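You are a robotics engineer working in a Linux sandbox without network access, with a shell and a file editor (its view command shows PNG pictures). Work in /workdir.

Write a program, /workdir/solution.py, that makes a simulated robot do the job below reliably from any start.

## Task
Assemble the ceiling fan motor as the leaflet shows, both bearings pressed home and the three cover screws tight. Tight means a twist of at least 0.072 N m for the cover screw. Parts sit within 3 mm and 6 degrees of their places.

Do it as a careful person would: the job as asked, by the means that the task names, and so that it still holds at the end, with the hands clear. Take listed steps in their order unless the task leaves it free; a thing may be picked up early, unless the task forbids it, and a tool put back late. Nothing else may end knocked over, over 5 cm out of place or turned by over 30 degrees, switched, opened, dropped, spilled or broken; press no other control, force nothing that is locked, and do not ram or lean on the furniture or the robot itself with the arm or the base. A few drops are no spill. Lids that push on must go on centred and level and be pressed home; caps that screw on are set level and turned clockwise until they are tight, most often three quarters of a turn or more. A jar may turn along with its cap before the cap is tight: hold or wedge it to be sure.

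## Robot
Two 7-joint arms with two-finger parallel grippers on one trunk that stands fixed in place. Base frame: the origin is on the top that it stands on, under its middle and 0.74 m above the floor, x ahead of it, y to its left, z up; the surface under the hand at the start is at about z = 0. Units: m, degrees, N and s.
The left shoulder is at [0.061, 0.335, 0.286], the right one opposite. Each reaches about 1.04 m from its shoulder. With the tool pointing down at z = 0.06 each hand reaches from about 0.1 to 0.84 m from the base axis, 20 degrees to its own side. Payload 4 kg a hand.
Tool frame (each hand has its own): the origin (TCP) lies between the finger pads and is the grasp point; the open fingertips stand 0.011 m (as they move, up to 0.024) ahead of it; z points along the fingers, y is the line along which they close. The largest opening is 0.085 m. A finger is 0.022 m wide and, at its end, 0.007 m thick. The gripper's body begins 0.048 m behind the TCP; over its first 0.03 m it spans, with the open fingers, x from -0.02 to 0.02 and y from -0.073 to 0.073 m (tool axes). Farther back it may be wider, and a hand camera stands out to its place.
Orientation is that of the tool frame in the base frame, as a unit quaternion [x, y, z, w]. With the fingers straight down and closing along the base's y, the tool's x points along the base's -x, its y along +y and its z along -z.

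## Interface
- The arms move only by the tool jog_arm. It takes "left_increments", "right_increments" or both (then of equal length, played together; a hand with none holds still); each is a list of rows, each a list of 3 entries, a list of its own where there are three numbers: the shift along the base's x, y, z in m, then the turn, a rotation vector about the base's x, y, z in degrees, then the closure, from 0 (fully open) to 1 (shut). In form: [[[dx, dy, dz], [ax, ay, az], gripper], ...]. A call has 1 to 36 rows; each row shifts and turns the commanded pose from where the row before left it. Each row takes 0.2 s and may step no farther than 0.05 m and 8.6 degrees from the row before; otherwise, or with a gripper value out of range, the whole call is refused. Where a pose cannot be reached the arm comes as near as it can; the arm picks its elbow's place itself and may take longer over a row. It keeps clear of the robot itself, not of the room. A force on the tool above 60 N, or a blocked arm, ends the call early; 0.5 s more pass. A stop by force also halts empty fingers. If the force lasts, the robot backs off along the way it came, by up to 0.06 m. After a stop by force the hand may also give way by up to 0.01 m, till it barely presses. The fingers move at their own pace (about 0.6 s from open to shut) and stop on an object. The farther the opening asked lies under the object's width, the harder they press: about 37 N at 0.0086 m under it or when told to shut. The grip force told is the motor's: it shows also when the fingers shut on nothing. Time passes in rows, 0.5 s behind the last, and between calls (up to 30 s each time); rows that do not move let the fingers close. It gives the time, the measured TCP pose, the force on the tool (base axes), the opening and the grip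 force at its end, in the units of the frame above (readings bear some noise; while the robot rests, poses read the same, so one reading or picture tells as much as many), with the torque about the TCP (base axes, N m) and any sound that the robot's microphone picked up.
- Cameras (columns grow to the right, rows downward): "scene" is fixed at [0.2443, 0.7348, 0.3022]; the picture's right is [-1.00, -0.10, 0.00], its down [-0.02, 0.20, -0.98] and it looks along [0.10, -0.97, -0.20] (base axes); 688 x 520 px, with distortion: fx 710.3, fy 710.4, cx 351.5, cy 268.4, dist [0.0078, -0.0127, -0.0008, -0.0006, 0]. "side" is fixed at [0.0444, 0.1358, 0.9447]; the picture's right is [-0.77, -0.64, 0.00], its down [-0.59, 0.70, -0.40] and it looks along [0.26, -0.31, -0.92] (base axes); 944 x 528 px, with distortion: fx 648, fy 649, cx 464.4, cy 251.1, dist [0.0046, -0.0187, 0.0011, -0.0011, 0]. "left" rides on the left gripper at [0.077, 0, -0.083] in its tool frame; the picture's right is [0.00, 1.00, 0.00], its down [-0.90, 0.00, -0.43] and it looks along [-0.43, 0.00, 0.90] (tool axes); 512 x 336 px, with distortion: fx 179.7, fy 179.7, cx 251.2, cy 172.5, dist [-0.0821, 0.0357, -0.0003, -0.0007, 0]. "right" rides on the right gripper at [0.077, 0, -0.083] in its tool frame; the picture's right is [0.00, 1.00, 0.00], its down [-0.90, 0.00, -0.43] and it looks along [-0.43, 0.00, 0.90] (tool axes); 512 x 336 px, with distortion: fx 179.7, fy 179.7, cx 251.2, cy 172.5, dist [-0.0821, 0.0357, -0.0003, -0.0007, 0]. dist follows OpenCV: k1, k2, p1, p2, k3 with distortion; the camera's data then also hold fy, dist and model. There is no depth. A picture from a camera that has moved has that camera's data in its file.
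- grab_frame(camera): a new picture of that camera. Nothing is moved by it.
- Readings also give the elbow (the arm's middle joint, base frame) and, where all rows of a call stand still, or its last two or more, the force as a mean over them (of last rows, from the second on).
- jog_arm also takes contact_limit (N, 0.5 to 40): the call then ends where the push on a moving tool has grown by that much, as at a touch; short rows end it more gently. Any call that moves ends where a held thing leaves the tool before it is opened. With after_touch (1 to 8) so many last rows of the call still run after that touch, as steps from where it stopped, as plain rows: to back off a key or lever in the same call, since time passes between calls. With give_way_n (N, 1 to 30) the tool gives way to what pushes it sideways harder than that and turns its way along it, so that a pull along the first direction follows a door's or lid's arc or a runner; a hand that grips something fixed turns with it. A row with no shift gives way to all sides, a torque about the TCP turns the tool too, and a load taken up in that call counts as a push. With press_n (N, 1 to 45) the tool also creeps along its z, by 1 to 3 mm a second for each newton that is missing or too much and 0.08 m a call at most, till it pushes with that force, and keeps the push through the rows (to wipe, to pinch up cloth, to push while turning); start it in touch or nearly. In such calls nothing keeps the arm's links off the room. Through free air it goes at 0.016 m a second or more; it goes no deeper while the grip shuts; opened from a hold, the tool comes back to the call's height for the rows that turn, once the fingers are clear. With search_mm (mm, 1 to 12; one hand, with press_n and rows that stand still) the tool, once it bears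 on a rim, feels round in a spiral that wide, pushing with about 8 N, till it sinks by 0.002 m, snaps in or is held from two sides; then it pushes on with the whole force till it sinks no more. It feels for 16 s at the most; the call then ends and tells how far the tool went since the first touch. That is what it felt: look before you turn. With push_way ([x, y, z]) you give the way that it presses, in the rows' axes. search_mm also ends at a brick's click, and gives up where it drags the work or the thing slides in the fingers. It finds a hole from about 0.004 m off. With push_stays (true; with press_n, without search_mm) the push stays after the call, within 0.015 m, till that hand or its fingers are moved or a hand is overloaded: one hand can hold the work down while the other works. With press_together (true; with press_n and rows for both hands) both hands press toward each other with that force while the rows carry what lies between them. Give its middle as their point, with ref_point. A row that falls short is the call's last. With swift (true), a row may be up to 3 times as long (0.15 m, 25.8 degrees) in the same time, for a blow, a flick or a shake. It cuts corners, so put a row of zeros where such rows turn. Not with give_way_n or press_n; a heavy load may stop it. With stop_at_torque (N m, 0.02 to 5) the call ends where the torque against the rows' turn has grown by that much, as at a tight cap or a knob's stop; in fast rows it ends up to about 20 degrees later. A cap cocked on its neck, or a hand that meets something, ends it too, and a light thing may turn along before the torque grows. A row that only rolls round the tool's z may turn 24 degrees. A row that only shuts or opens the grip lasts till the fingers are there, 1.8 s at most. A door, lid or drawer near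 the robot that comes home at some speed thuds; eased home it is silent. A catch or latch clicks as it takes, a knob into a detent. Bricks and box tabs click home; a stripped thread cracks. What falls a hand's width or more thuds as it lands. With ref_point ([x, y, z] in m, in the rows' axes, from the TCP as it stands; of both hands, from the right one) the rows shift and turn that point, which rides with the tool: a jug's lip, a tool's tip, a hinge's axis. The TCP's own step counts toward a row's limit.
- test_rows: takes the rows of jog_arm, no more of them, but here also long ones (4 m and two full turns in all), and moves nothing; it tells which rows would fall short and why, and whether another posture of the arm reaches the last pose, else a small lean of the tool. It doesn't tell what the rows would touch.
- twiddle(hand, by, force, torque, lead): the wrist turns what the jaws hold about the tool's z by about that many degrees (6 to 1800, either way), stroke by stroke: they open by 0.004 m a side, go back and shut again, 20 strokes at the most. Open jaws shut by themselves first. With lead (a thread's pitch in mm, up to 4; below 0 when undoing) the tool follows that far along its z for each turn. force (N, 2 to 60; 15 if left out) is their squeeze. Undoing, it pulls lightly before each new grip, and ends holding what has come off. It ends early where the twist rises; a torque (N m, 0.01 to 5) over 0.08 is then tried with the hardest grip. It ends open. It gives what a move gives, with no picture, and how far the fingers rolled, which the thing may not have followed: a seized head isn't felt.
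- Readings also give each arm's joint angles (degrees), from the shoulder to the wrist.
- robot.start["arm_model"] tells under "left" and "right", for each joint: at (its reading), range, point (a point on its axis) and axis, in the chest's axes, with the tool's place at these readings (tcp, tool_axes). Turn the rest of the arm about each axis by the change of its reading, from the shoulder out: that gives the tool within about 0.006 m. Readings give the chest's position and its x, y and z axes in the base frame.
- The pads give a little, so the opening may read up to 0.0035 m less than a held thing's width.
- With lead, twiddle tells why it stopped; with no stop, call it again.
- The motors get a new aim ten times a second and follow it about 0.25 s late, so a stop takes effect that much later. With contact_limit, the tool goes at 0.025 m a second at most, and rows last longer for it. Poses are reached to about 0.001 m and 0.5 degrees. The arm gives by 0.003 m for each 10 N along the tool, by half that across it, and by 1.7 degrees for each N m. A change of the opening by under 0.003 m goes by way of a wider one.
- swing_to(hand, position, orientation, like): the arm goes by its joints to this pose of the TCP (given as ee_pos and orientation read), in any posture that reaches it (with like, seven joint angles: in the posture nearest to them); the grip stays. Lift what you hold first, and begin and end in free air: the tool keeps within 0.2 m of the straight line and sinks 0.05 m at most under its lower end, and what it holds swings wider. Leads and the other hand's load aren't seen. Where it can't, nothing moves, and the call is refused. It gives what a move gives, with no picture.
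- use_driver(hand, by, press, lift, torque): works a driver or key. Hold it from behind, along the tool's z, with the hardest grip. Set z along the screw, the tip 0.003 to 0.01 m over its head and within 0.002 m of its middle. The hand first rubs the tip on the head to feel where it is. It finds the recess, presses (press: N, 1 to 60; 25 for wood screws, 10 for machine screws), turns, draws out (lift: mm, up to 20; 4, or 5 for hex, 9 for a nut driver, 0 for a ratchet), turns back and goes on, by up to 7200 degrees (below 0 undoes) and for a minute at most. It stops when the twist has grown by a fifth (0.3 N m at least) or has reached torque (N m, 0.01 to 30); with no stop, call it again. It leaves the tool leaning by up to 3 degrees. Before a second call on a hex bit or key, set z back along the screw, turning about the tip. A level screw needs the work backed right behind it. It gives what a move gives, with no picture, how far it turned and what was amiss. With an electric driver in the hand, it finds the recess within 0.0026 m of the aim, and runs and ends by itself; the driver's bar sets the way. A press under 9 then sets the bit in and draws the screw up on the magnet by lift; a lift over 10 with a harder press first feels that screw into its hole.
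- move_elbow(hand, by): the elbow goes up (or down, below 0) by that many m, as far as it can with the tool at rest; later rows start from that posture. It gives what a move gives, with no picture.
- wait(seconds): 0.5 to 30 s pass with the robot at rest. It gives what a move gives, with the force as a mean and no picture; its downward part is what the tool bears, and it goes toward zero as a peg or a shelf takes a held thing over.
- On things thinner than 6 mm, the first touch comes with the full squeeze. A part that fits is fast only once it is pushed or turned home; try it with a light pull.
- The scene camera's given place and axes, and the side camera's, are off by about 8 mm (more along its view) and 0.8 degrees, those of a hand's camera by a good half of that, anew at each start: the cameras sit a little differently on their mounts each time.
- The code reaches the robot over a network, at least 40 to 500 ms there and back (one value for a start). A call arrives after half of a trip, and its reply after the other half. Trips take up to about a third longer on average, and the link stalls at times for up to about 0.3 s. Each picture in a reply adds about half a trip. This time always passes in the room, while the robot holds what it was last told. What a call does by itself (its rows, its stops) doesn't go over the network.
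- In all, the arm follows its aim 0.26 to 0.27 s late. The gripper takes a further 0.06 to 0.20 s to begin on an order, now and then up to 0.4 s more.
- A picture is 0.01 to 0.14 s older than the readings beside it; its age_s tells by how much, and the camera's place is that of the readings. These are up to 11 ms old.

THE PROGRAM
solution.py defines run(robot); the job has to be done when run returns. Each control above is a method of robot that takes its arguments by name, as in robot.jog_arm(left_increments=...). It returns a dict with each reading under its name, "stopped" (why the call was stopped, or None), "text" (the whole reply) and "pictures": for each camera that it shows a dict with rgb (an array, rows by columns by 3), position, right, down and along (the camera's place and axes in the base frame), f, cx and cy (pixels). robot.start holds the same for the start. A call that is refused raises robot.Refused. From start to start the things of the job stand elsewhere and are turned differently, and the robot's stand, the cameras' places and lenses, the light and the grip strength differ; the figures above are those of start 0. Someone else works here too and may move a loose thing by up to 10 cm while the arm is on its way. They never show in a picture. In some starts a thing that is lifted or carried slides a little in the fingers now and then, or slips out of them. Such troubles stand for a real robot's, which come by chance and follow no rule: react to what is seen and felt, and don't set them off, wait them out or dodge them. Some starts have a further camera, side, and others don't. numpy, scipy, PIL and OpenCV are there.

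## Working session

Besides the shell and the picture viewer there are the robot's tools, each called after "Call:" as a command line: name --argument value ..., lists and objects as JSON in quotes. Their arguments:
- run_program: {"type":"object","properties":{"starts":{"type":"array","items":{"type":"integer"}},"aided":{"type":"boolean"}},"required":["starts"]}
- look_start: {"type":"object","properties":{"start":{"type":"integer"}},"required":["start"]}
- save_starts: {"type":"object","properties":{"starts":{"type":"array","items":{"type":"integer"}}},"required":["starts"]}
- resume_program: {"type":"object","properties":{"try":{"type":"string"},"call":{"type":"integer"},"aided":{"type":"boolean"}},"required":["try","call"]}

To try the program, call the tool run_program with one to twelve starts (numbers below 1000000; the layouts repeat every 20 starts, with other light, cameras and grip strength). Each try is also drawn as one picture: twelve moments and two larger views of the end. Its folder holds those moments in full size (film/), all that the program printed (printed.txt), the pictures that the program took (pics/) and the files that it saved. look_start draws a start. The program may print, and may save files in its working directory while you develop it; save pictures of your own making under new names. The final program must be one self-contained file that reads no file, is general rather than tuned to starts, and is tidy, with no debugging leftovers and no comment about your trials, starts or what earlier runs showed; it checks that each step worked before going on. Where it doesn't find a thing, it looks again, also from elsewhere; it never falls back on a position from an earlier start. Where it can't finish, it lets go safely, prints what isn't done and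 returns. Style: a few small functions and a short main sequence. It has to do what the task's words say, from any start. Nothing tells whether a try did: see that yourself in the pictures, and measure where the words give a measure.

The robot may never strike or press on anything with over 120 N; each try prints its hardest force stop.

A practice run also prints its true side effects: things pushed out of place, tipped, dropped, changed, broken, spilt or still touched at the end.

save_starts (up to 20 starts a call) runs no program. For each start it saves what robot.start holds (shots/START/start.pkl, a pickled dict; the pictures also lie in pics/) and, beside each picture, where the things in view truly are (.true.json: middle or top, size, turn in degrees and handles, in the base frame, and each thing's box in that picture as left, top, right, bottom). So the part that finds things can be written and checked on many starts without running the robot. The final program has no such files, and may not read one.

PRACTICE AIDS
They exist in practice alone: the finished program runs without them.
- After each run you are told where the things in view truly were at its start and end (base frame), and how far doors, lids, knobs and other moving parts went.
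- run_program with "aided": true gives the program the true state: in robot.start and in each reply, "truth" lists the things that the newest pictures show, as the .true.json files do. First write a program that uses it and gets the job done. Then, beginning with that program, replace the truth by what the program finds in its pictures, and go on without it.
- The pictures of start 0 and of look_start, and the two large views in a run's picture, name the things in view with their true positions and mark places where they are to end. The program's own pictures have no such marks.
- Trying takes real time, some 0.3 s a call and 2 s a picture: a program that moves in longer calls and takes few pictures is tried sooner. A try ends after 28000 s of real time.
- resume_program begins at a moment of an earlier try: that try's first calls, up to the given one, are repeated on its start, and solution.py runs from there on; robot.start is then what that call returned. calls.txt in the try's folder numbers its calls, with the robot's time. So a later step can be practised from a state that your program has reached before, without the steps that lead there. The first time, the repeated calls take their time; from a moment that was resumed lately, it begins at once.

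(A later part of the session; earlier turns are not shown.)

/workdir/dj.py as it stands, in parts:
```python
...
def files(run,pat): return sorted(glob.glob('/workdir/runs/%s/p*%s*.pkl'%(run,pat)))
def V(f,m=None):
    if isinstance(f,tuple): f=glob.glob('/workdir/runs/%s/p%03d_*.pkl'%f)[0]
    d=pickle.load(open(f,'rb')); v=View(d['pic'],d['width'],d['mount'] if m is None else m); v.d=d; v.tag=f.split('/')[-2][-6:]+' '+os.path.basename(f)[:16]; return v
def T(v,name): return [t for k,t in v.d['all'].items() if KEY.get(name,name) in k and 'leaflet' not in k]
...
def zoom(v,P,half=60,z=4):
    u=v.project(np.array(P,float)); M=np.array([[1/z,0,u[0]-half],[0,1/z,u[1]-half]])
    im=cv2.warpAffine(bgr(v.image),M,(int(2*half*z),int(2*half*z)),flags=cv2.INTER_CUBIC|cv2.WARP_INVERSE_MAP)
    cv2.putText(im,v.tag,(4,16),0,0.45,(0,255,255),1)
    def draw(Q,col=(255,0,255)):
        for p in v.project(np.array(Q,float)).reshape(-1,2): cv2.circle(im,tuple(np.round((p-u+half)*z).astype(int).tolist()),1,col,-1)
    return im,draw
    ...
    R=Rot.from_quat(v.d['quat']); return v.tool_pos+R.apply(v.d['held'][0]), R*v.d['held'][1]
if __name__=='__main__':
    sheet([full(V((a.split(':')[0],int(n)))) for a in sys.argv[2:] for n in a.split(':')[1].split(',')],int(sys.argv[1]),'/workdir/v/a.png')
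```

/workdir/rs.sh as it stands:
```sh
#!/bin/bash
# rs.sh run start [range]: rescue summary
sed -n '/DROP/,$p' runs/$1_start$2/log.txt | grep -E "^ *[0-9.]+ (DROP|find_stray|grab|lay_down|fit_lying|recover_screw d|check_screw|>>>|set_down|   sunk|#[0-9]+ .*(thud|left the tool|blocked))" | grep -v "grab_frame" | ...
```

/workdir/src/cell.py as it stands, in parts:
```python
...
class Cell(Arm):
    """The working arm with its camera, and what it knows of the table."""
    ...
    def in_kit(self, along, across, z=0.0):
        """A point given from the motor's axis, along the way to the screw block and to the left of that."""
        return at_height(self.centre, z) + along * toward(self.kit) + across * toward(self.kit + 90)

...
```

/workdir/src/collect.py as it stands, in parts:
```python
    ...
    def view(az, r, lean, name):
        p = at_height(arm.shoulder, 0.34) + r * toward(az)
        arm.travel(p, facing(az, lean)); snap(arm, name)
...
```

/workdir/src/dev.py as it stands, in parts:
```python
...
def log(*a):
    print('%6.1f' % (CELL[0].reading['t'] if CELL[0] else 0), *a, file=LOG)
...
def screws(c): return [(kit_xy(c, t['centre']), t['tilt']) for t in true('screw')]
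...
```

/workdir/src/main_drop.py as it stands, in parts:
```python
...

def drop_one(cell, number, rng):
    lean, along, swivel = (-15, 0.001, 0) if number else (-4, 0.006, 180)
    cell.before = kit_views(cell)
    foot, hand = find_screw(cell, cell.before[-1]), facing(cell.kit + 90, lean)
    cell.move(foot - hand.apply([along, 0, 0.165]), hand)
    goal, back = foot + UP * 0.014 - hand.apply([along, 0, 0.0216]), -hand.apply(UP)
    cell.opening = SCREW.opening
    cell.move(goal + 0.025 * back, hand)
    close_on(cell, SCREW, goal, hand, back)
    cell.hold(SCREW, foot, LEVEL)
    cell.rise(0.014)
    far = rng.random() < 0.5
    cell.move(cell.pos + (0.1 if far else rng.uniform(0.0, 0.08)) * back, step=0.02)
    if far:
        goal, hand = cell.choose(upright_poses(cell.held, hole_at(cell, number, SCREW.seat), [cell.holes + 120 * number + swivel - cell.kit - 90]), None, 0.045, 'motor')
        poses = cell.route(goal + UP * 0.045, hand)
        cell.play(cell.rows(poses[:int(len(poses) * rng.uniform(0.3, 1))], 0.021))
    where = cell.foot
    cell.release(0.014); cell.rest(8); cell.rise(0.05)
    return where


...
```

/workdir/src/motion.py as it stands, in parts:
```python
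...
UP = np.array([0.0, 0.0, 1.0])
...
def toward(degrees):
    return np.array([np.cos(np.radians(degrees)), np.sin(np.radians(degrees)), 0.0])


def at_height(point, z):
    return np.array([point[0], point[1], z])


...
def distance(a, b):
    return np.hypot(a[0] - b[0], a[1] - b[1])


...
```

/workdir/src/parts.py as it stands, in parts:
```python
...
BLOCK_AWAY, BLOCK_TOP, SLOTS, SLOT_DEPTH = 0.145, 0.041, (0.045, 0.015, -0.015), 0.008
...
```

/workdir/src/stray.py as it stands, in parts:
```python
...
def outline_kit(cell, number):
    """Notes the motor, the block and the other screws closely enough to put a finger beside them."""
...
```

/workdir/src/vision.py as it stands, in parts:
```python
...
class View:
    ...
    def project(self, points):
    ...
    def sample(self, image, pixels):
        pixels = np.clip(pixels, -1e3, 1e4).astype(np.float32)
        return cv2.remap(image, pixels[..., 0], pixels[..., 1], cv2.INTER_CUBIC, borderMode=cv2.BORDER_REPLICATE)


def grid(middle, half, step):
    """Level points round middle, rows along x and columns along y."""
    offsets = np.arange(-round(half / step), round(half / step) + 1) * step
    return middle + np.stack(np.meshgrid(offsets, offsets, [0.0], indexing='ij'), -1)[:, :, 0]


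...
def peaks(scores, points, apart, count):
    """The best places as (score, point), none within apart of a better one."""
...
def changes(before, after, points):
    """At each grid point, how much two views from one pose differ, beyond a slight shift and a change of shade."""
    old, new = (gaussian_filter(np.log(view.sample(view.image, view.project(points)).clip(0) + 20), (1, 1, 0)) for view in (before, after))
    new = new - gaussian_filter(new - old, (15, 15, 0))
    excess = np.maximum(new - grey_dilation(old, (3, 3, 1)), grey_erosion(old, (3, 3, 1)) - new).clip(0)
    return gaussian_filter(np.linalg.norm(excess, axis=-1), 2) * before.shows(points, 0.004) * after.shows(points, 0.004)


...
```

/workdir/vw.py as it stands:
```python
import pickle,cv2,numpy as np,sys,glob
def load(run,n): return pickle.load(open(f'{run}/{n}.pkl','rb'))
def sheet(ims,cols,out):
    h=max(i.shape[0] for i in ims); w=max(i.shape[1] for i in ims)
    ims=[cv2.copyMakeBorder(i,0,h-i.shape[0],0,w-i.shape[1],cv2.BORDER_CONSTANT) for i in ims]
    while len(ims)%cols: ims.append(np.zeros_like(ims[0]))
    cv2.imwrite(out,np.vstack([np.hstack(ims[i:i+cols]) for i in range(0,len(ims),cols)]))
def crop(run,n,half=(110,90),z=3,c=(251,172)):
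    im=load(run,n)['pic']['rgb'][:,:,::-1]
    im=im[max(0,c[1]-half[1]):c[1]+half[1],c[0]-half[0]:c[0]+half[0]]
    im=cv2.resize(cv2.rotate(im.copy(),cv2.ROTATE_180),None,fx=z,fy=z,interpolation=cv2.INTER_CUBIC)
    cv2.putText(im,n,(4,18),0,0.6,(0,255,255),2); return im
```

```bash
cd /workdir && for s in 2 18 23 26 29 31 35 7 5; do echo "== $s"; ./rs.sh 026 $s | sed 's/(\[\([0-9 ,-]*\), 41\], 0)/./g; s/ (\[[0-9 ,-]*, 43\], 0),//g; s/err \[.*//' | cut -c1-170; done
```

```text
== 2
 253.5 DROP [145, 45, 71]
 270.6 find_stray [145, 29, 41] [([146, 33, 43], 77), ., .]
 289.5 grab w 0.0094 roll -58 tilt 0 [(([-5.5, -1.7, 18.9]), 77)]
 301.3 lay_down heading -48 tilt 59
 307.4 fit_lying off [ 0.4 -7.6] heading 108 true [(([0. , 0.2, 3. ]), 78)]
 323.0 grab w 0.0089 roll 86 tilt 0 [(([ 5.8, 0.8, 18.7]), 78)]
 323.0 #235 travel/lay_down/lay_out [0.4075, -0.1977, 0.0902] F [-0.2, 0.8, 1.2] w 0.0 row 13: the held thing left the tool {}
 326.1 lay_down TROUBLE stopped in row 13 (right hand): the held thing left the tool; the commanded pose is now the measured one
 326.1 >>> 0 Trouble stopped in row 13 (right hand): the held thing left the tool; the commanded pose is now the measured one
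 345.6 find_stray [68, 213, 0] [([71, 220, 4], 78), ([146, 11, 41], 16), .]
 361.8 grab w 0.0086 roll 34 tilt 0 [(([ 7.9, 0.2, 18.4]), 77)]
 374.9 lay_down heading -48 tilt 59
 380.2 fit_lying off [ 2.8 -4. ] heading 308 true [(([ 0.2, -0.1, 4. ]), 78)]
 397.2 grab w 0.0089 roll -75 tilt 59 [(([-3.6, -1.3, 26.4]), 79)]
~0.0396 ~0.0394 ~0.0395 ~0.0341  433.5 recover_screw done
 464.3 >>> 0 Trouble the fingers missed the screw
 485.8 find_stray [149, 9, 41] [., ([146, 11, 41], 16), .]
 502.6 grab w 0.0091 roll -55 tilt 0 [(([-5.1, -0.5, 21.4]), 15)]
 514.1 lay_down heading -48 tilt 59
 518.6 fit_lying off [-7.2 8.8] heading 304 true [(([0.5, 0.3, 3. ]), 78)]
 532.2 grab w 0.0088 roll -81 tilt 59 [(([-3.7, -1.2, 25.1]), 80)]
~0.0471 ~0.0474 ~0.0471 ~0.0474 ~0.0472 ~0.0472 ~0.0474 ~0.0472 ~0.0471 ~0.0472 ~0.0471 ~0.0469 ~0.0471 ~0.0474  616.8 >>> 0 Trouble the screw does not go in
~0.0471  623.5 set_down screw
== 18
 224.8 DROP [22, 37, 146]
 241.5 find_stray [57, 158, 0] [([56, 155, 8], 180), ., .]
 259.5 grab w 0.0089 roll 0 tilt 0 [(([-2.7, 0.2, 16.8]), 180)]
 273.0 lay_down heading -20 tilt 59
 278.2 fit_lying off [-6.8 2.4] heading 160 true [(([-0.5, -0.7, 4. ]), 78)]
 295.0 grab w 0.0088 roll -70 tilt 0 [(([-6.3, 0.2, 20.9]), 78)]
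 309.9 lay_down heading 159 tilt 0
 315.4 fit_lying off [1.2 0.8] heading 336 true [(([-0.5, -0.7, 4. ]), 78)]
 333.3 grab w 0.0091 roll -75 tilt 60 [(([-5.6, -0.2, 28.2]), 78)]
~0.0408 ~0.0412 ~0.041 ~0.0346  371.0 recover_screw done
~0.0346  425.4 check_screw seen 0.13 [3. 0.] 
 425.4 >>> 0 ok 425.4
 469.5 DROP [40, -60, 114]
 483.8 find_stray [40, -58, 42] [([-74, -1, 43], 0), ([41, -60, 50], 0), .]
 503.9 grab w 0.0090 roll -82 tilt 0 [(([-1.4, -0.2, 24.6]), 5)]
 516.1 lay_down heading -20 tilt 59
 521.4 fit_lying off [-6.8 2.8] heading 344 true [(([-0.7, 0.6, 3. ]), 78)]
 539.1 grab w 0.0087 roll -67 tilt 59 [(([-5.4, -0.3, 26.1]), 77)]
~0.0348  560.3 recover_screw done
~0.037  617.1 check_screw seen 0.14 [-1. 1.] 
 617.1 >>> 1 ok 617.1
 655.8 DROP [145, -13, 54]
 674.2 find_stray [143, -26, 41] [([-74, -1, 43], 0), ([143, -20, 43], 71)]
 689.3 grab TROUBLE the fingers missed the stray screw
 689.3 >>> 2 Trouble the fingers missed the stray screw
 712.1 find_stray [143, -27, 41] [([-74, -1, 43], 0), ([143, -20, 43], 71)]
 727.6 grab TROUBLE the fingers missed the stray screw
 727.6 >>> 2 Trouble the fingers missed the stray screw
 750.8 find_stray [143, -26, 41] [([-74, -1, 43], 0), ([143, -20, 43], 71)]
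 764.2 grab TROUBLE the fingers missed the stray screw
 764.2 >>> 2 Trouble the fingers missed the stray screw
== 23
 204.0 DROP [-75, 4, 141]
 218.6 find_stray [170, 14, 0] [([-108, 9, 4], 78), ., .]
 229.5 grab TROUBLE the fingers missed the stray screw
 229.5 >>> 0 Trouble the fingers missed the stray screw
 248.6 find_stray [170, 14, 0] [([-108, 9, 4], 78), ., .]
 259.7 grab TROUBLE the fingers missed the stray screw
 259.7 >>> 0 Trouble the fingers missed the stray screw
 278.7 find_stray [170, 14, 0] [([-108, 9, 4], 78), ., .]
 289.9 grab TROUBLE the fingers missed the stray screw
 289.9 >>> 0 Trouble the fingers missed the stray screw
== 26
 246.3 DROP [59, 17, 146]
 265.1 find_stray [75, 88, 0] [([73, 85, 3], 78), ., .]
 286.3 grab w 0.0088 roll 70 tilt 0 [(([-5.3, 0.2, 21. ]), 80)]
 302.4 lay_down heading -41 tilt 59
 308.4 fit_lying off [-3.2 0. ] heading 312 true [(([-0.5, 0.1, 3. ]), 78)]
 329.9 grab w 0.0091 roll -78 tilt 59 [(([-6.5, 0.8, 26. ]), 78)]
~0.0348  355.0 recover_screw done
~0.035  416.1 check_screw TROUBLE the screw does not stand in its hole
 416.1 >>> 0 Trouble the screw does not stand in its hole
 438.8 find_stray [-73, 5, 42] [([-75, 3, 43], 0), ., .]
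 462.1 grab w 0.0088 roll 47 tilt 0 [(([ 3.5, 0.1, 24.7]), 6)]
 477.0 lay_down heading -41 tilt 59
 483.7 fit_lying off [-4. 4.8] heading 316 true [(([-0., -0., 3.]), 78)]
 504.1 grab w 0.0090 roll -75 tilt 59 [(([-5. , 0.1, 27.2]), 82)]
~0.0349  528.5 recover_screw done
~0.0349  594.2 check_screw seen 0.09 [1.7 0.7] 
 594.2 >>> 0 ok 594.2
 635.4 #358 rest/fingers/release [0.6039, -0.2578, 0.1598] F [0.7, -0.5, -0.5] w 0.0139 {'heard': 'thud'}
 642.6 DROP [77, -32, 125]
 660.1 find_stray [103, -15, 0] [([-76, 3, 43], 0), ([99, -13, 4], 78), .]
 683.0 grab w 0.0041 roll 34 tilt 8 [(([-12. , 0.2, 20.3]), 79)]
 696.5 lay_down heading -41 tilt 59
 703.0 fit_lying off [-4.8 4.4] heading 320 true [(([-0.5, 0.1, 4. ]), 78)]
 723.8 grab w 0.0087 roll -71 tilt 60 [(([-5.8, 0.2, 27.1]), 81)]
~0.0408 ~0.0408 ~0.0407 ~0.0349  769.3 recover_screw done
~0.0423 ~0.0423 ~0.0424 ~0.0422 ~0.0423 ~0.0423 ~0.0423 ~0.0363  888.3 check_screw TROUBLE the screw does not stand in its hole
 888.3 >>> 1 Trouble the screw does not stand in its hole
 909.6 find_stray [31, -63, 42] [([-76, 3, 43], 0), .]
 933.5 grab w 0.0089 roll -17 tilt 0 [(([-1.6, 1. , 27.5]), 11)]
 933.5 #542 travel/lay_down/lay_out [0.573, -0.2745, 0.1526] F [0.0, 0.7, -0.5] w 0.0 row 5: the held thing left the tool {}
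 936.6 lay_down TROUBLE stopped in row 5 (right hand): the held thing left the tool; the commanded pose is now the measured one
 936.6 >>> 1 Trouble stopped in row 5 (right hand): the held thing left the tool; the commanded pose is now the measured one
 957.0 find_stray [-13, 32, 58] [([-65, -22, 49], 16), ([52, -66, 78], 16), .]
 978.9 grab TROUBLE the fingers missed the stray screw
 978.9 >>> 1 Trouble the fingers missed the stray screw
== 29
 205.7 DROP [-73, 2, 114]
 221.0 find_stray [-72, 17, 42] [([-70, 10, 45], 78), ., .]
 239.8 grab w 0.0168 roll 30 tilt 0 [(([ 6.9, 0.4, 21.1]), 78)]
 254.5 lay_down heading -41 tilt 59
 259.9 fit_lying off [-1.2 -2.8] heading 248 true [(([0.4, 0.1, 4. ]), 78)]
 275.5 grab w 0.0087 roll 39 tilt 0 [(([-5.6, -0.2, 20.8]), 78)]
 287.5 lay_down heading 139 tilt 0
 293.1 fit_lying off [-0.8 0.4] heading 320 true [(([0.2, 0.2, 4. ]), 78)]
 310.8 grab w 0.0085 roll -71 tilt 59 [(([-5. , -1.4, 27.3]), 78)]
~0.0347  331.4 recover_screw done
~0.0349  384.4 check_screw seen 0.13 [2. 2.7] 
 384.4 >>> 0 ok 384.4
 423.6 DROP [145, 25, 108]
 441.3 find_stray [152, 25, 41] [([-74, 1, 43], 0), ([154, 25, 44], 78), .]
 461.6 grab w 0.0089 roll -16 tilt 0 [(([-0.3, 0.6, 20.5]), 88)]
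 474.5 lay_down heading -41 tilt 59
 480.1 fit_lying off [ 7.2 -4.8] heading 144 true [(([0.5, 0.2, 4. ]), 78)]
 495.9 grab w 0.0091 roll -63 tilt 0 [(([-4.2, -0.4, 21.8]), 78)]
 510.9 lay_down heading 139 tilt 0
 516.5 fit_lying off [-0.8 1.2] heading 320 true [(([0.2, 0.4, 4. ]), 78)]
 533.6 grab w 0.0087 roll -70 tilt 59 [(([-5.7, -1.1, 26.4]), 79)]
~0.0392 ~0.0396 ~0.0397 ~0.0347  569.7 recover_screw done
 578.5 >>> 1 Trouble the arm falls short
 585.7 find_stray TROUBLE the arm falls short
 585.7 >>> 1 Trouble the arm falls short
 593.0 find_stray TROUBLE the arm falls short
 593.0 >>> 1 Trouble the arm falls short
== 31
 247.2 DROP [54, 46, 146]
 266.0 find_stray [55, 46, 42] [([55, 47, 50], 0), ., .]
 285.6 grab w 0.0089 roll 5 tilt 0 [(([-3.6, -0.8, 23.6]), 1)]
 299.7 lay_down heading -17 tilt 59
 305.5 fit_lying off [-6.8 2. ] heading 340 true [(([0.4, 1.5, 3. ]), 78)]
 325.8 grab w 0.0089 roll -74 tilt 60 [(([-6.4, -1.4, 25.7]), 78)]
~0.0347  348.0 recover_screw done
~0.0365  413.7 check_screw seen 0.10 [3. 0.3] 
 413.7 >>> 0 ok 413.7
 461.4 DROP [143, 23, 75]
 481.3 find_stray [144, 24, 41] [([-74, 1, 43], 0), ([144, 24, 48], 0), .]
 502.3 grab w 0.0090 roll 13 tilt 0 [(([-0.2, -0.5, 17.1]), 1)]
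 516.5 lay_down heading -17 tilt 59
 522.3 fit_lying off [-13.6 4.8] heading 348 true [(([ 0. , -0.1, 4. ]), 78)]
 542.9 grab w 0.0085 roll -67 tilt 59 [(([-5.9, -0.9, 24.8]), 81)]
~0.0388 ~0.0388 ~0.0389 ~0.0347  584.7 recover_screw done
~0.0374  647.3 check_screw seen 0.10 [-1.2 1.5] 
 647.3 >>> 1 ok 647.3
 693.1 DROP [144, -7, 71]
 713.3 find_stray [143, -5, 41] [([-74, 1, 43], 0), ([144, -6, 48], 0)]
 733.0 grab w 0.0088 roll 16 tilt 7 [(([ 2.9, -0.6, 26.7]), 1)]
 747.5 lay_down heading -17 tilt 59
 753.4 fit_lying off [-6. 0.] heading 352 true [(([-0.7, 1.3, 4. ]), 78)]
 772.6 grab w 0.0091 roll -61 tilt 60 [(([-5.4, -0.5, 26.2]), 81)]
~0.0391 ~0.0393 ~0.0393 ~0.039 ~0.0393 ~0.035  829.8 recover_screw done
 837.6 >>> 2 Trouble the arm falls short
 846.5 find_stray TROUBLE the arm falls short
 846.5 >>> 2 Trouble the arm falls short
 855.0 find_stray TROUBLE the arm falls short
 855.0 >>> 2 Trouble the arm falls short
== 35
 200.4 DROP [143, 46, 63]
 217.6 find_stray [154, 41, 41] [([152, 42, 44], 78), ., .]
 234.9 grab w 0.0094 roll 12 tilt 0 [(([-0.1, -0.7, 20.8]), 77)]
 247.5 lay_down heading -19 tilt 59
 252.3 fit_lying off [ -4.4 -12. ] heading 88 true [(([-0.6, -0.5, 4. ]), 78)]
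 266.6 grab w 0.0095 roll 37 tilt 0 [(([ 4.7, -0.8, 20.5]), 81)]
 278.9 lay_down heading -19 tilt 0
 283.1 fit_lying off [-2.4 0.8] heading 352 true [(([-0.3, -0.6, 4. ]), 78)]
 299.6 grab w 0.0089 roll -60 tilt 59 [(([-5. , -1. , 27.4]), 78)]
~0.0405 ~0.0351  319.4 recover_screw done
 325.8 >>> 0 Trouble the arm falls short
 332.3 find_stray TROUBLE the arm falls short
 332.3 >>> 0 Trouble the arm falls short
 338.9 find_stray TROUBLE the arm falls short
 338.9 >>> 0 Trouble the arm falls short
== 7
 227.9 DROP [-73, 1, 110]
 243.4 find_stray [169, 19, 0] [([-74, 0, 43], 0), ., .]
 255.3 grab TROUBLE the fingers missed the stray screw
 255.3 >>> 0 Trouble the fingers missed the stray screw
 275.6 find_stray [-75, 1, 42] [([-74, 0, 43], 0), ., .]
 295.0 grab w 0.0086 roll 11 tilt 7 [(([ 3.9, 0.2, 24.3]), 3)]
 312.1 lay_down heading -44 tilt 59
 318.8 fit_lying off [-4.4 6.4] heading 312 true [(([ 0.1, -0.9, 3. ]), 78)]
 337.3 grab w 0.0089 roll -77 tilt 60 [(([-5.3, 0.2, 26.6]), 82)]
 337.3 >>> 0 Trouble no pose of the hand reaches it
~0.0396  350.4 set_down screw
 369.0 find_stray [145, 43, 41] [([145, 40, 41], 10), ., .]
 390.2 grab w 0.0087 roll -45 tilt 0 [(([ 1.3, -0.1, 22.9]), 5)]
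 402.4 lay_down heading -44 tilt 59
 407.4 fit_lying off [-4.8 6.8] heading 312 true [(([-0.5, -0.3, 3. ]), 78)]
 424.7 grab w 0.0087 roll -77 tilt 60 [(([-5.4, -0.3, 28. ]), 78)]
 424.7 >>> 0 Trouble no pose of the hand reaches it
~0.0408  437.7 set_down screw
== 5
 264.9 DROP [-72, 0, 145]
 282.0 find_stray [-119, 2, 0] [([-127, 3, 3], 78), ., .]
 304.9 grab w 0.0086 roll -55 tilt 0 [(([-5.3, -0.3, 20.2]), 83)]
 320.9 lay_down heading -8 tilt 59
 329.7 fit_lying off [8. 1.2] heading 180 true [(([-0.6, -0.3, 3. ]), 78)]
 347.9 grab w 0.0089 roll -60 tilt 0 [(([-6.2, -0.5, 20.5]), 78)]
 364.4 lay_down heading 170 tilt 0
 370.7 fit_lying off [1.6 0.8] heading 348 true [(([-1.8, -0.6, 3. ]), 78)]
 394.2 grab w 0.0087 roll -74 tilt 59 [(([-6.5, -0.6, 25.5]), 78)]
~0.0346  417.4 recover_screw done
~0.0352  482.1 check_screw seen 0.06 [ 2.5 -0.8] 
 482.1 >>> 0 ok 482.1
 523.4 #288 rest/fingers/release [0.4409, -0.1107, 0.1596] F [-0.1, 0.2, 0.0] w 0.0136 {'heard': 'thud'}
 530.8 DROP [74, -30, 123]
 548.1 find_stray [72, -34, 42] [([-75, 0, 43], 0), ([73, -31, 50], 0), .]
 569.9 grab w 0.0092 roll 119 tilt 0 [(([ 1.8, 1.3, 16.3]), 9)]
 590.2 lay_down heading -8 tilt 59
 599.2 fit_lying off [-13.6 4.8] heading 344 true [(([-0.5, -0.2, 4. ]), 78)]
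 623.5 grab w 0.0090 roll -80 tilt 60 [(([-6.3, -0.5, 25.8]), 78)]
~0.0347  644.2 recover_screw done
~0.0359  710.8 check_screw seen 0.12 [-0.7 2.3] 
 710.8 >>> 1 ok 710.8
 756.7 DROP [143, -8, 64]
 777.0 find_stray [148, -7, 41] [([-76, 0, 43], 0), ([143, -8, 48], 0)]
 796.4 grab w 0.0092 roll 31 tilt 8 [(([ 0.1, -1. , 27.1]), 2)]
 811.1 lay_down heading -8 tilt 59
 820.1 fit_lying off [-1.6 2.8] heading 4 true [(([-1.8, -0.3, 3. ]), 78)]
 843.4 grab w 0.0086 roll -58 tilt 59 [(([-6.6, -0.5, 25.7]), 79)]
~0.0391 ~0.0392 ~0.0348  887.2 recover_screw done
~0.042 ~0.0419 ~0.0359  965.6 check_screw seen 0.15 [-2. 1.2] 
 965.6 >>> 2 ok 965.6
```

```bash
cd /workdir && cat > t32.py <<'EOF'
from dj import *
def dog(view, img, middle, size):
    points = grid(middle, 0.02, 0.00025)
    image = view.sample(img, view.project(points))
    return gaussian_filter(image, size / 0.00025) - gaussian_filter(image, size / 0.00011), points
E={}; ims=[]
for d in sorted(glob.glob('/workdir/runs/02[236]_*')):
    r=os.path.basename(d)
    for f in files(r,'check_screw'):
        v=V(f); c=v.d['centre']
        blur=cv2.GaussianBlur(v.image,(0,0),0.6)
        blue=np.log(blur[...,2]+5).astype(np.float32); red=np.log(blur[...,0]+5).astype(np.float32)
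        t=min(T(v,'screw'),key=lambda t:distance(t['centre'],v.tool_pos)); p=np.array(t['centre'])
        if distance(p,v.tool_pos)>0.02: continue
        g=at_height(p,0.0495); out=[]
        for name,img in dict(warm=-v.classes['warmth'],blue=blue,mix=blue-2*v.classes['warmth'],br=blue-0.5*red,br7=blue-0.7*red, grey=v.classes['grey']).items():
          for size in (0.002,0.003):
            s,P=dog(v,img,g,size)
            sc,h=peaks(s*(np.linalg.norm(P-g,axis=-1)<0.011),P,0,1)[0]
            if t['tilt']<10: E.setdefault((name,size),[]).append([1000*distance(h,g),sc])
            else: out.append((name,size,round(1000*distance(h,g),1)))
            if (name,size)==('warm',0.003): hw=h
            if (name,size)==('br',0.003): hb=h
        if out: print(r,t['tilt'],out)
        if (t['tilt']>10 or distance(hw,g)>0.0022 or distance(hb,g)>0.0018) and len(ims)<24:
            im,draw=zoom(v,g,25,5); draw([hw]); draw([hb],(0,255,0)); draw([g],(0,0,255)); ims.append(im)
for k,e in E.items():
    e=np.array(e); print(k,len(e),np.round(np.percentile(e[:,0],[50,80,95,100]),1),np.round(np.percentile(e[:,1],[0,5,50]),3))
sheet(ims,6,'/workdir/v/a.png')
EOF
python t32.py
```

```text
023_start12 44 [('warm', 0.002, np.float64(10.8)), ('warm', 0.003, np.float64(9.3)), ('blue', 0.002, np.float64(11.0)), ('blue', 0.003, np.float64(11.0)), ('mix', 0.002, np.float64(10.9)), ('mix', 0.003, np.float64(11.0)), ('br', 0.002, np.float64(11.0)), ('br', 0.003, np.float64(11.0)), ('br7', 0.002, np.float64(11.0)), ('br7', 0.003, np.float64(11.0)), ('grey', 0.002, np.float64(10.9)), ('grey', 0.003, np.float64(10.7))]
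023_start31 24 [('warm', 0.002, np.float64(1.4)), ('warm', 0.003, np.float64(3.2)), ('blue', 0.002, np.float64(1.8)), ('blue', 0.003, np.float64(11.0)), ('mix', 0.002, np.float64(1.6)), ('mix', 0.003, np.float64(10.8)), ('br', 0.002, np.float64(1.6)), ('br', 0.003, np.float64(11.0)), ('br7', 0.002, np.float64(1.6)), ('br7', 0.003, np.float64(10.9)), ('grey', 0.002, np.float64(5.1)), ('grey', 0.003, np.float64(5.7))]
('warm', 0.002) 80 [3.1 4.  5.3 6.4] [0.069 0.091 0.124]
('warm', 0.003) 80 [ 1.9  3.  11.  11. ] [0.058 0.064 0.127]
('blue', 0.002) 80 [2.  2.8 3.3 4.3] [0.181 0.228 0.503]
('blue', 0.003) 80 [ 1.6  3.4 11.  11. ] [0.13  0.15  0.454]
('mix', 0.002) 80 [2.3 3.  4.1 4.5] [0.302 0.391 0.747]
('mix', 0.003) 80 [ 1.4  2.8 11.  11. ] [0.25  0.265 0.735]
('br', 0.002) 80 [2.3 3.  3.8 4.5] [0.138 0.172 0.346]
('br', 0.003) 80 [ 1.3  2.3 10.9 11. ] [0.099 0.116 0.336]
('br7', 0.002) 80 [2.5 3.3 4.1 4.8] [0.124 0.154 0.268]
('br7', 0.003) 80 [ 1.4  2.3 10.9 11. ] [0.089 0.105 0.277]
('grey', 0.002) 80 [ 2.3  3.7  4.7 11. ] [0.196 0.289 0.42 ]
('grey', 0.003) 80 [ 1.1  1.8 10.9 10.9] [0.257 0.276 0.471]
```

View /workdir/v/a.png

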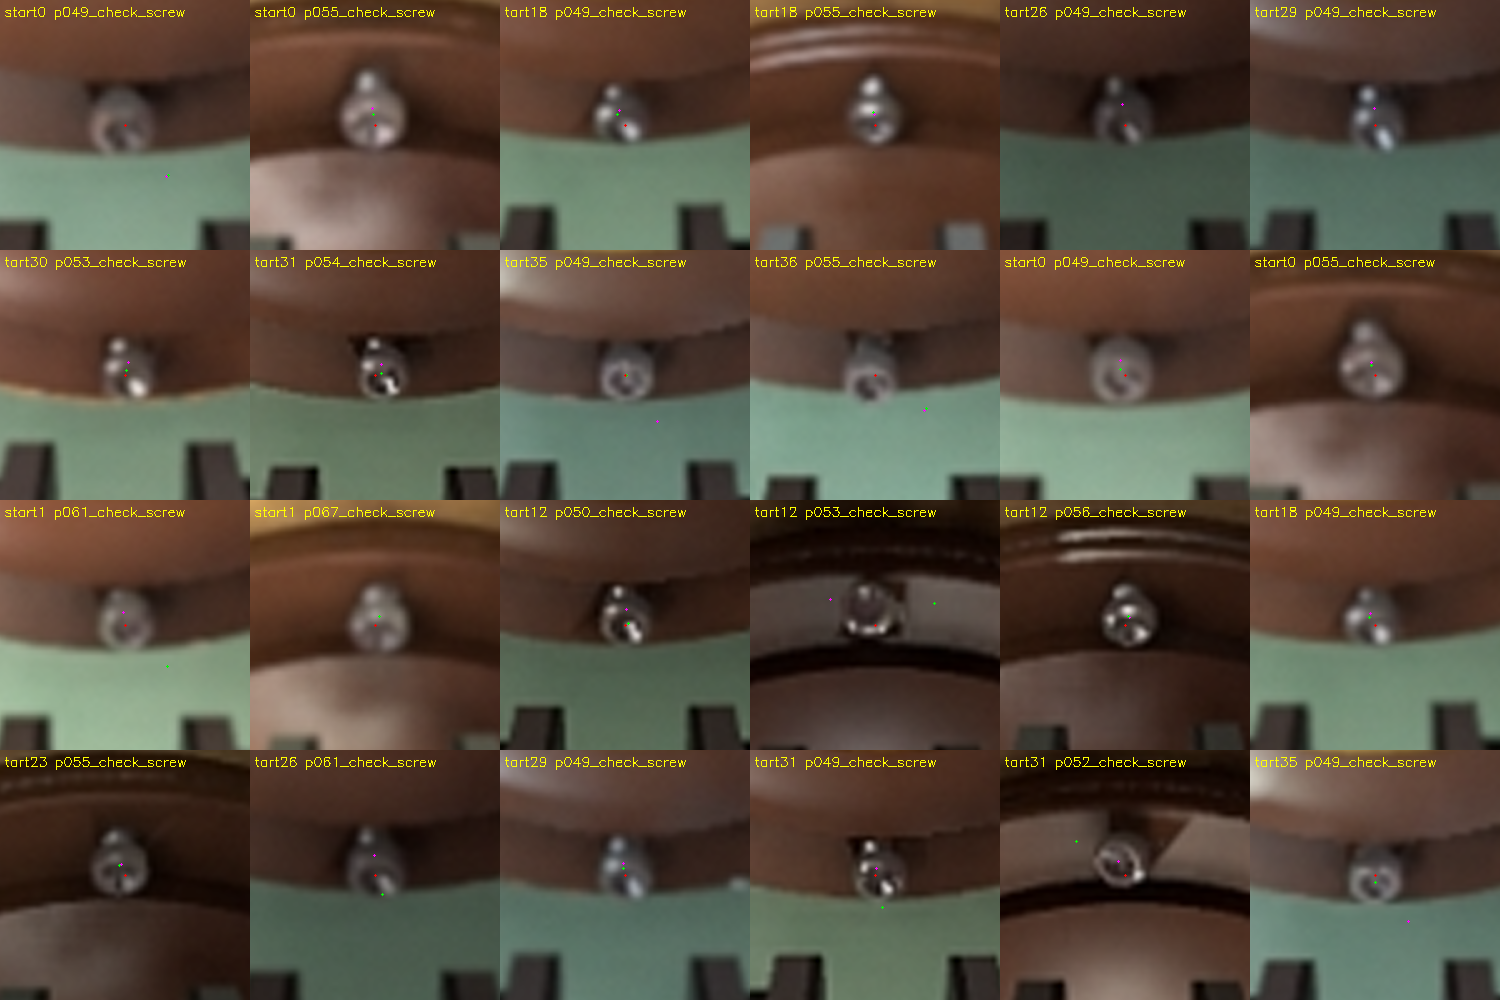

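View /workdir/runs/026_start35/film.png

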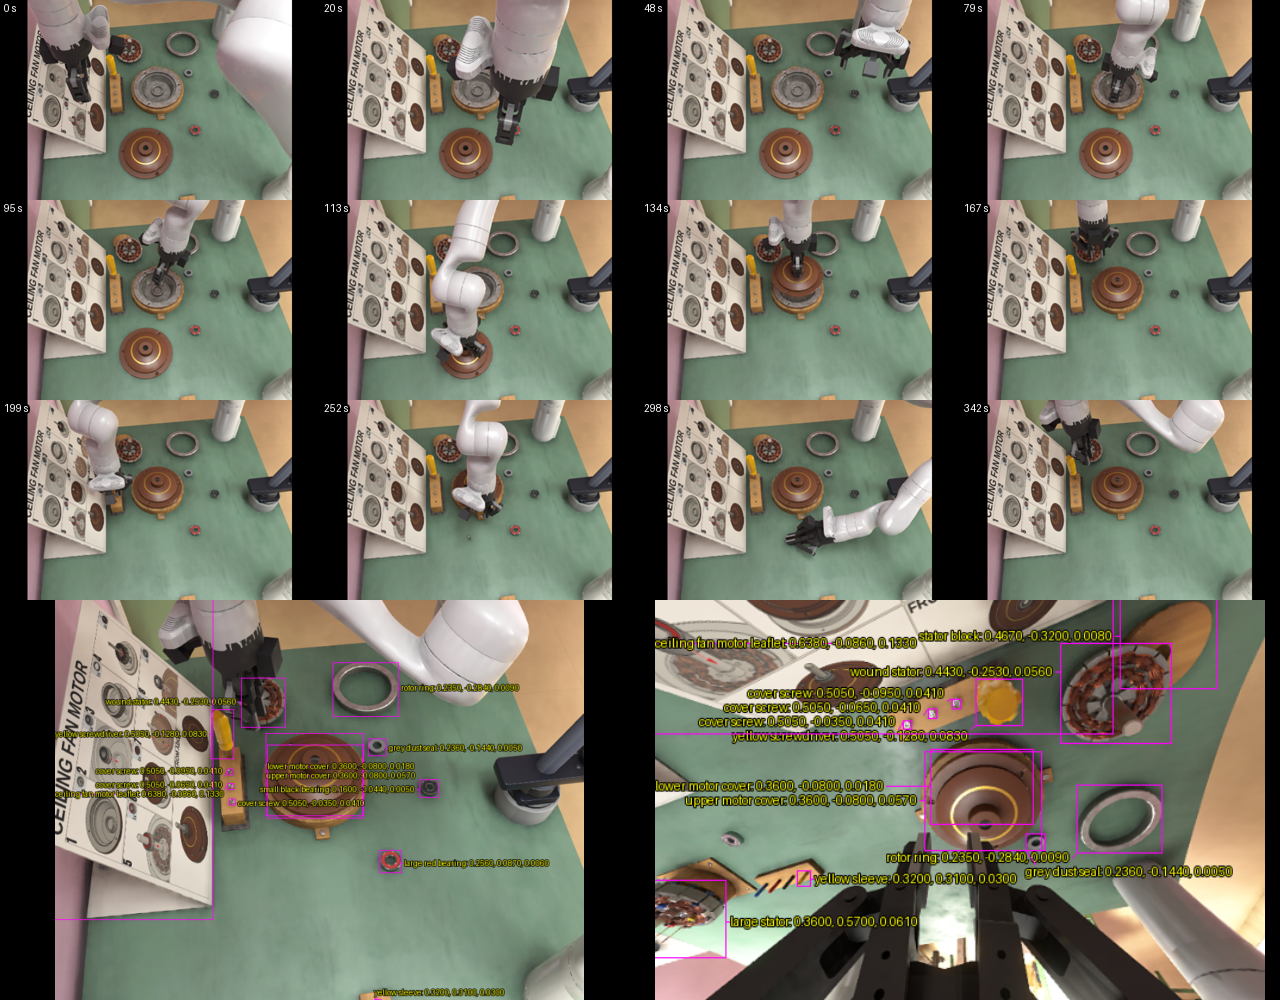

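```bash
cd /workdir && tail -14 runs/026_start35/log.txt | cut -c1-330; echo; sed -n '/655.8 DROP/,$p' runs/026_start18/log.txt | head -14 | cut -c1-250; echo; sed -n '/433.5 recover/,/464.3/p' runs/026_start2/log.txt | cut -c1-250; tail -12 runs/026_start35/calls.txt
```

```text
 319.4 recover_screw done
 323.2 #224 travel/kit_views/set_screw by=0.2 [0.4545, -0.0592, 0.1896] F [0.7, 0.7, 0.5] T [0.03, 0.0, 0.0] w 0.0221  {}
 324.9 #226 travel/kit_views/set_screw by=0.2 [0.4533, -0.0611, 0.1896] F [0.0, -0.6, -0.8] T [-0.01, -0.04, 0.0] w 0.0221  {}
 325.8 >>> 0 Trouble the arm falls short
 329.7 #231 travel/kit_views/find_stray by=0.2 [0.4519, -0.0637, 0.1991] F [-0.4, -0.1, -0.1] T [0.0, -0.02, -0.01] w 0.0221  {}
 331.4 #233 travel/kit_views/find_stray by=0.2 [0.4516, -0.0647, 0.199] F [0.2, 0.5, 0.0] T [-0.03, -0.03, 0.03] w 0.0221  {}
 332.3 find_stray TROUBLE the arm falls short
 332.3 recover_screw TROUBLE the arm falls short
 332.3 >>> 0 Trouble the arm falls short
 336.4 #238 travel/kit_views/find_stray by=0.2 [0.4503, -0.069, 0.2181] F [-0.2, 0.1, 1.1] T [0.03, 0.0, 0.0] w 0.0221  {}
 338.0 #240 travel/kit_views/find_stray by=0.2 [0.4491, -0.0707, 0.217] F [0.5, -0.4, -0.1] T [-0.02, -0.01, -0.02] w 0.0221  {}
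 338.9 find_stray TROUBLE the arm falls short
 338.9 recover_screw TROUBLE the arm falls short
 338.9 >>> 0 Trouble the arm falls short

 655.8 DROP [145, -13, 54]
 663.5 #435 p054_kit_views_find_stray_recover_screw_set_s
 670.7 #438 p055_kit_views_find_stray_recover_screw_set_s
 674.2 #441 p056_kit_views_find_stray_recover_screw_set_s
 674.2 find_stray [143, -26, 41] [([-74, -1, 43], 0), ([36, -64, 43], 0), ([143, -20, 43], 71)]
 683.7 aim miss [-0.1 -0.7  0.7]
 683.7 #450 move/sink/sink contac=3 [0.502, -0.1516, 0.0713] F [0.2, 0.1, 0.8] T [-0.04, -0.01, -0.03] w 0.0299 row 8: touch {}
 689.3 grab TROUBLE the fingers missed the stray screw
 689.3 recover_screw TROUBLE the fingers missed the stray screw
 689.3 >>> 2 Trouble the fingers missed the stray screw
 701.2 #459 p057_kit_views_find_stray_recover_screw_set_s
 708.6 #462 p058_kit_views_find_stray_recover_screw_set_s
 712.1 #465 p059_kit_views_find_stray_recover_screw_set_s
 712.1 find_stray [143, -27, 41] [([-74, -1, 43], 0), ([36, -64, 43], 0), ([143, -20, 43], 71)]

 433.5 recover_screw done
 440.3 #320 p043_kit_views_set_screw_run
 447.2 #323 p044_kit_views_set_screw_run
 450.5 #326 p045_kit_views_set_screw_run
 450.5 fit_circles ['find_screw'] shift [0. 0. 0.] tilt 0.0 q 1.00
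 450.5 find_screw [ 0.504  -0.3347  0.033 ] err [-1.   0.3  0. ] tilt 0.0/0
 457.8 aim miss [-0.2 -1.  -0.8]
 462.0 aim miss [-0.4 -0.3  0.1]
 464.3 close_on TROUBLE the fingers missed the screw
232 331.4 s jog_arm
233 332.3 s move_elbow
234 333.5 s jog_arm
235 334.2 s jog_arm
236 335.4 s jog_arm
237 336.4 s jog_arm
238 337.2 s move_elbow
239 338.0 s jog_arm
240 338.9 s move_elbow
241 340.1 s jog_arm
242 340.9 s jog_arm
243 341.9 s jog_arm
```

```bash
cd /workdir && cat > t33.py <<'EOF'
from dj import *
import re
exec(open('/workdir/src/cell.py').read()); exec(open('/workdir/src/job.py').read()); exec(open('/workdir/src/screws.py').read()); exec(open('/workdir/src/stray.py').read())
def cases(run):
  for d in sorted(glob.glob('/workdir/runs/%s_*'%run)):
    r=os.path.basename(d); fs=files(r,'kit_views'); before=None; n=-1
    for i in range(0,len(fs)-2,3):
        if 'drop_one' in fs[i]: before=fs[i:i+3]; n+=1; first=True
        elif 'find_stray' in fs[i] and all('find_stray' in f for f in fs[i:i+3]) and first:
            first=False
            yield r,n,[V(f) for f in before],[V(f) for f in fs[i:i+3]]
def setup(n,B):
    c=Cell.__new__(Cell); c.centre=B[0].d['centre']; c.kit=B[0].d['kit']; c.obstacles={}; c.holes=0; outline_kit(c,n); return c
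def kxy(c,p): return (int(1000*(p-c.centre)@toward(c.kit)),int(1000*(p-c.centre)@toward(c.kit+90)),int(1000*p[2]))
if __name__=='__main__':
  ims=[]
  for r,n,B,A in cases(sys.argv[1]):
    c=setup(n,B)
    tb=[np.array(t['centre']) for t in T(B[2],'screw')]; ta=[(np.array(t['centre']),t['tilt']) for v in A for t in T(v,'screw')]
    slot=min(tb,key=lambda p:distance(p,c.in_kit(BLOCK_AWAY,SLOTS[n])))
    new=[(p,t) for p,t in ta if all(np.linalg.norm(p-q)>0.003 for q in tb)]
    points=grid(c.in_kit(0.03, 0.07), 0.2, 0.001)
    for x, y, radius, top in c.obstacles['motor'] + c.obstacles['block']:
        points[..., 2] = np.maximum(points[..., 2], top * (np.hypot(points[..., 0] - x, points[..., 1] - y) < radius))
    P=points+UP*0.004; maps=[]
    for b,a in zip(B,A):
        m=changes(b,a,P)*(np.linalg.norm(a.project(P)-a.project(at_height(slot,0.046)),axis=-1)>5)*((P-c.centre)@toward(c.kit)<0.19); maps.append(m)
    tot=sum(maps); pk=peaks(tot,points,0.015,2)
    idx=lambda q:np.unravel_index(np.linalg.norm((points-q)[...,:2],axis=-1).argmin(),tot.shape)
    print(r[4:],n,[(kxy(c,p),t) for p,t in new[-1:]],*['%.2f %s %s err %d |'%(s,np.round([m[idx(q)] for m in maps],2),kxy(c,q),1000*distance(q,new[-1][0]) if new else -1) for s,q in pk])
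EOF
python t33.py 026
```

```text
start0 0 [((144, 47, 48), 0)] 0.55 [0.32 0.09 0.15] (145, 51, 41) err 3 | 0.44 [0.44 0.   0.  ] (165, 79, 0) err 38 |
start0 1 [((61, -42, 50), 0)] 0.82 [0.42 0.   0.4 ] (60, -47, 42) err 4 | 0.24 [0.19 0.   0.04] (144, 4, 41) err 96 |
start0 2 [((112, 64, 3), 78)] 1.38 [0.36 0.45 0.57] (112, 66, 0) err 2 | 0.28 [0.15 0.1  0.03] (106, 52, 0) err 13 |
start12 0 [((-143, 31, 4), 78)] 1.87 [0.82 0.29 0.76] (-136, 29, 0) err 6 | 0.28 [0.18 0.   0.1 ] (147, 33, 41) err 290 |
start18 0 [((56, 155, 8), 180)] 0.77 [0.26 0.24 0.27] (57, 158, 0) err 3 | 0.40 [0.2  0.08 0.12] (144, 34, 41) err 149 |
start18 1 [((41, -60, 50), 0)] 2.00 [1.21 0.   0.79] (40, -58, 42) err 2 | 0.50 [0.01 0.   0.49] (27, -84, 22) err 27 |
start18 2 [((143, -20, 43), 71)] 1.02 [0.43 0.28 0.3 ] (143, -27, 41) err 7 | 0.39 [0.   0.39 0.  ] (167, -63, 0) err 49 |
start2 0 [((146, 33, 43), 77)] 1.05 [0.35 0.39 0.31] (145, 29, 41) err 4 | 0.54 [0.   0.49 0.04] (170, 2, 0) err 39 |
start23 0 [((-108, 9, 4), 78)] 0.40 [0.4  0.   0.01] (-111, 12, 0) err 4 | 0.28 [0.2  0.   0.08] (147, 29, 41) err 257 |
start26 0 [((73, 85, 3), 78)] 1.31 [0.23 0.46 0.62] (75, 88, 0) err 3 | 0.46 [0.46 0.01 0.  ] (70, 64, 22) err 21 |
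start26 1 [((99, -13, 4), 78)] 0.81 [0.33 0.34 0.13] (103, -15, 0) err 4 | 0.41 [0.01 0.31 0.09] (95, 0, 22) err 14 |
start29 0 [((-70, 10, 45), 78)] 1.38 [0.51 0.   0.88] (-72, 17, 42) err 7 | 1.02 [0.02 0.   1.  ] (-108, 4, 0) err 38 |
start29 1 [((154, 25, 44), 78)] 1.55 [0.68 0.4  0.48] (152, 25, 41) err 2 | 0.75 [0.75 0.   0.01] (168, 44, 0) err 22 |
start31 0 [((55, 47, 50), 0)] 2.29 [0.99 0.85 0.45] (55, 46, 42) err 1 | 0.41 [0.25 0.07 0.08] (141, 38, 41) err 86 |
start31 1 [((144, 24, 48), 0)] 0.68 [0.42 0.12 0.15] (146, 26, 41) err 2 | 0.35 [0.01 0.35 0.  ] (185, -15, 0) err 57 |
start31 2 [((144, -6, 48), 0)] 0.50 [0.35 0.06 0.1 ] (147, -3, 41) err 3 | 0.42 [0.4  0.02 0.  ] (189, 7, 0) err 46 |
start35 0 [((152, 42, 44), 78)] 1.18 [0.67 0.29 0.21] (155, 39, 41) err 4 | 0.84 [0.84 0.   0.  ] (169, 61, 0) err 25 |
start5 0 [((-127, 3, 3), 78)] 1.10 [0.58 0.   0.52] (-119, 2, 0) err 7 | 0.38 [0.01 0.   0.37] (-80, 17, 42) err 48 |
start5 1 [((73, -31, 50), 0)] 0.83 [0.35 0.   0.48] (72, -34, 42) err 3 | 0.45 [0.28 0.   0.17] (76, -37, 22) err 7 |
start5 2 [((143, -8, 48), 0)] 0.59 [0.34 0.11 0.14] (148, -6, 41) err 4 | 0.39 [0.03 0.35 0.  ] (183, -55, 0) err 61 |
start7 0 [((-74, 0, 43), 0)] 0.75 [0.47 0.   0.28] (-75, 1, 42) err 1 | 0.50 [0.  0.  0.5] (-108, -11, 0) err 36 |
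start8 0 [((-161, 1, 4), 78)] 0.99 [0.56 0.   0.43] (-156, 0, 0) err 5 | 0.35 [0.22 0.06 0.07] (142, 34, 41) err 305 |
```

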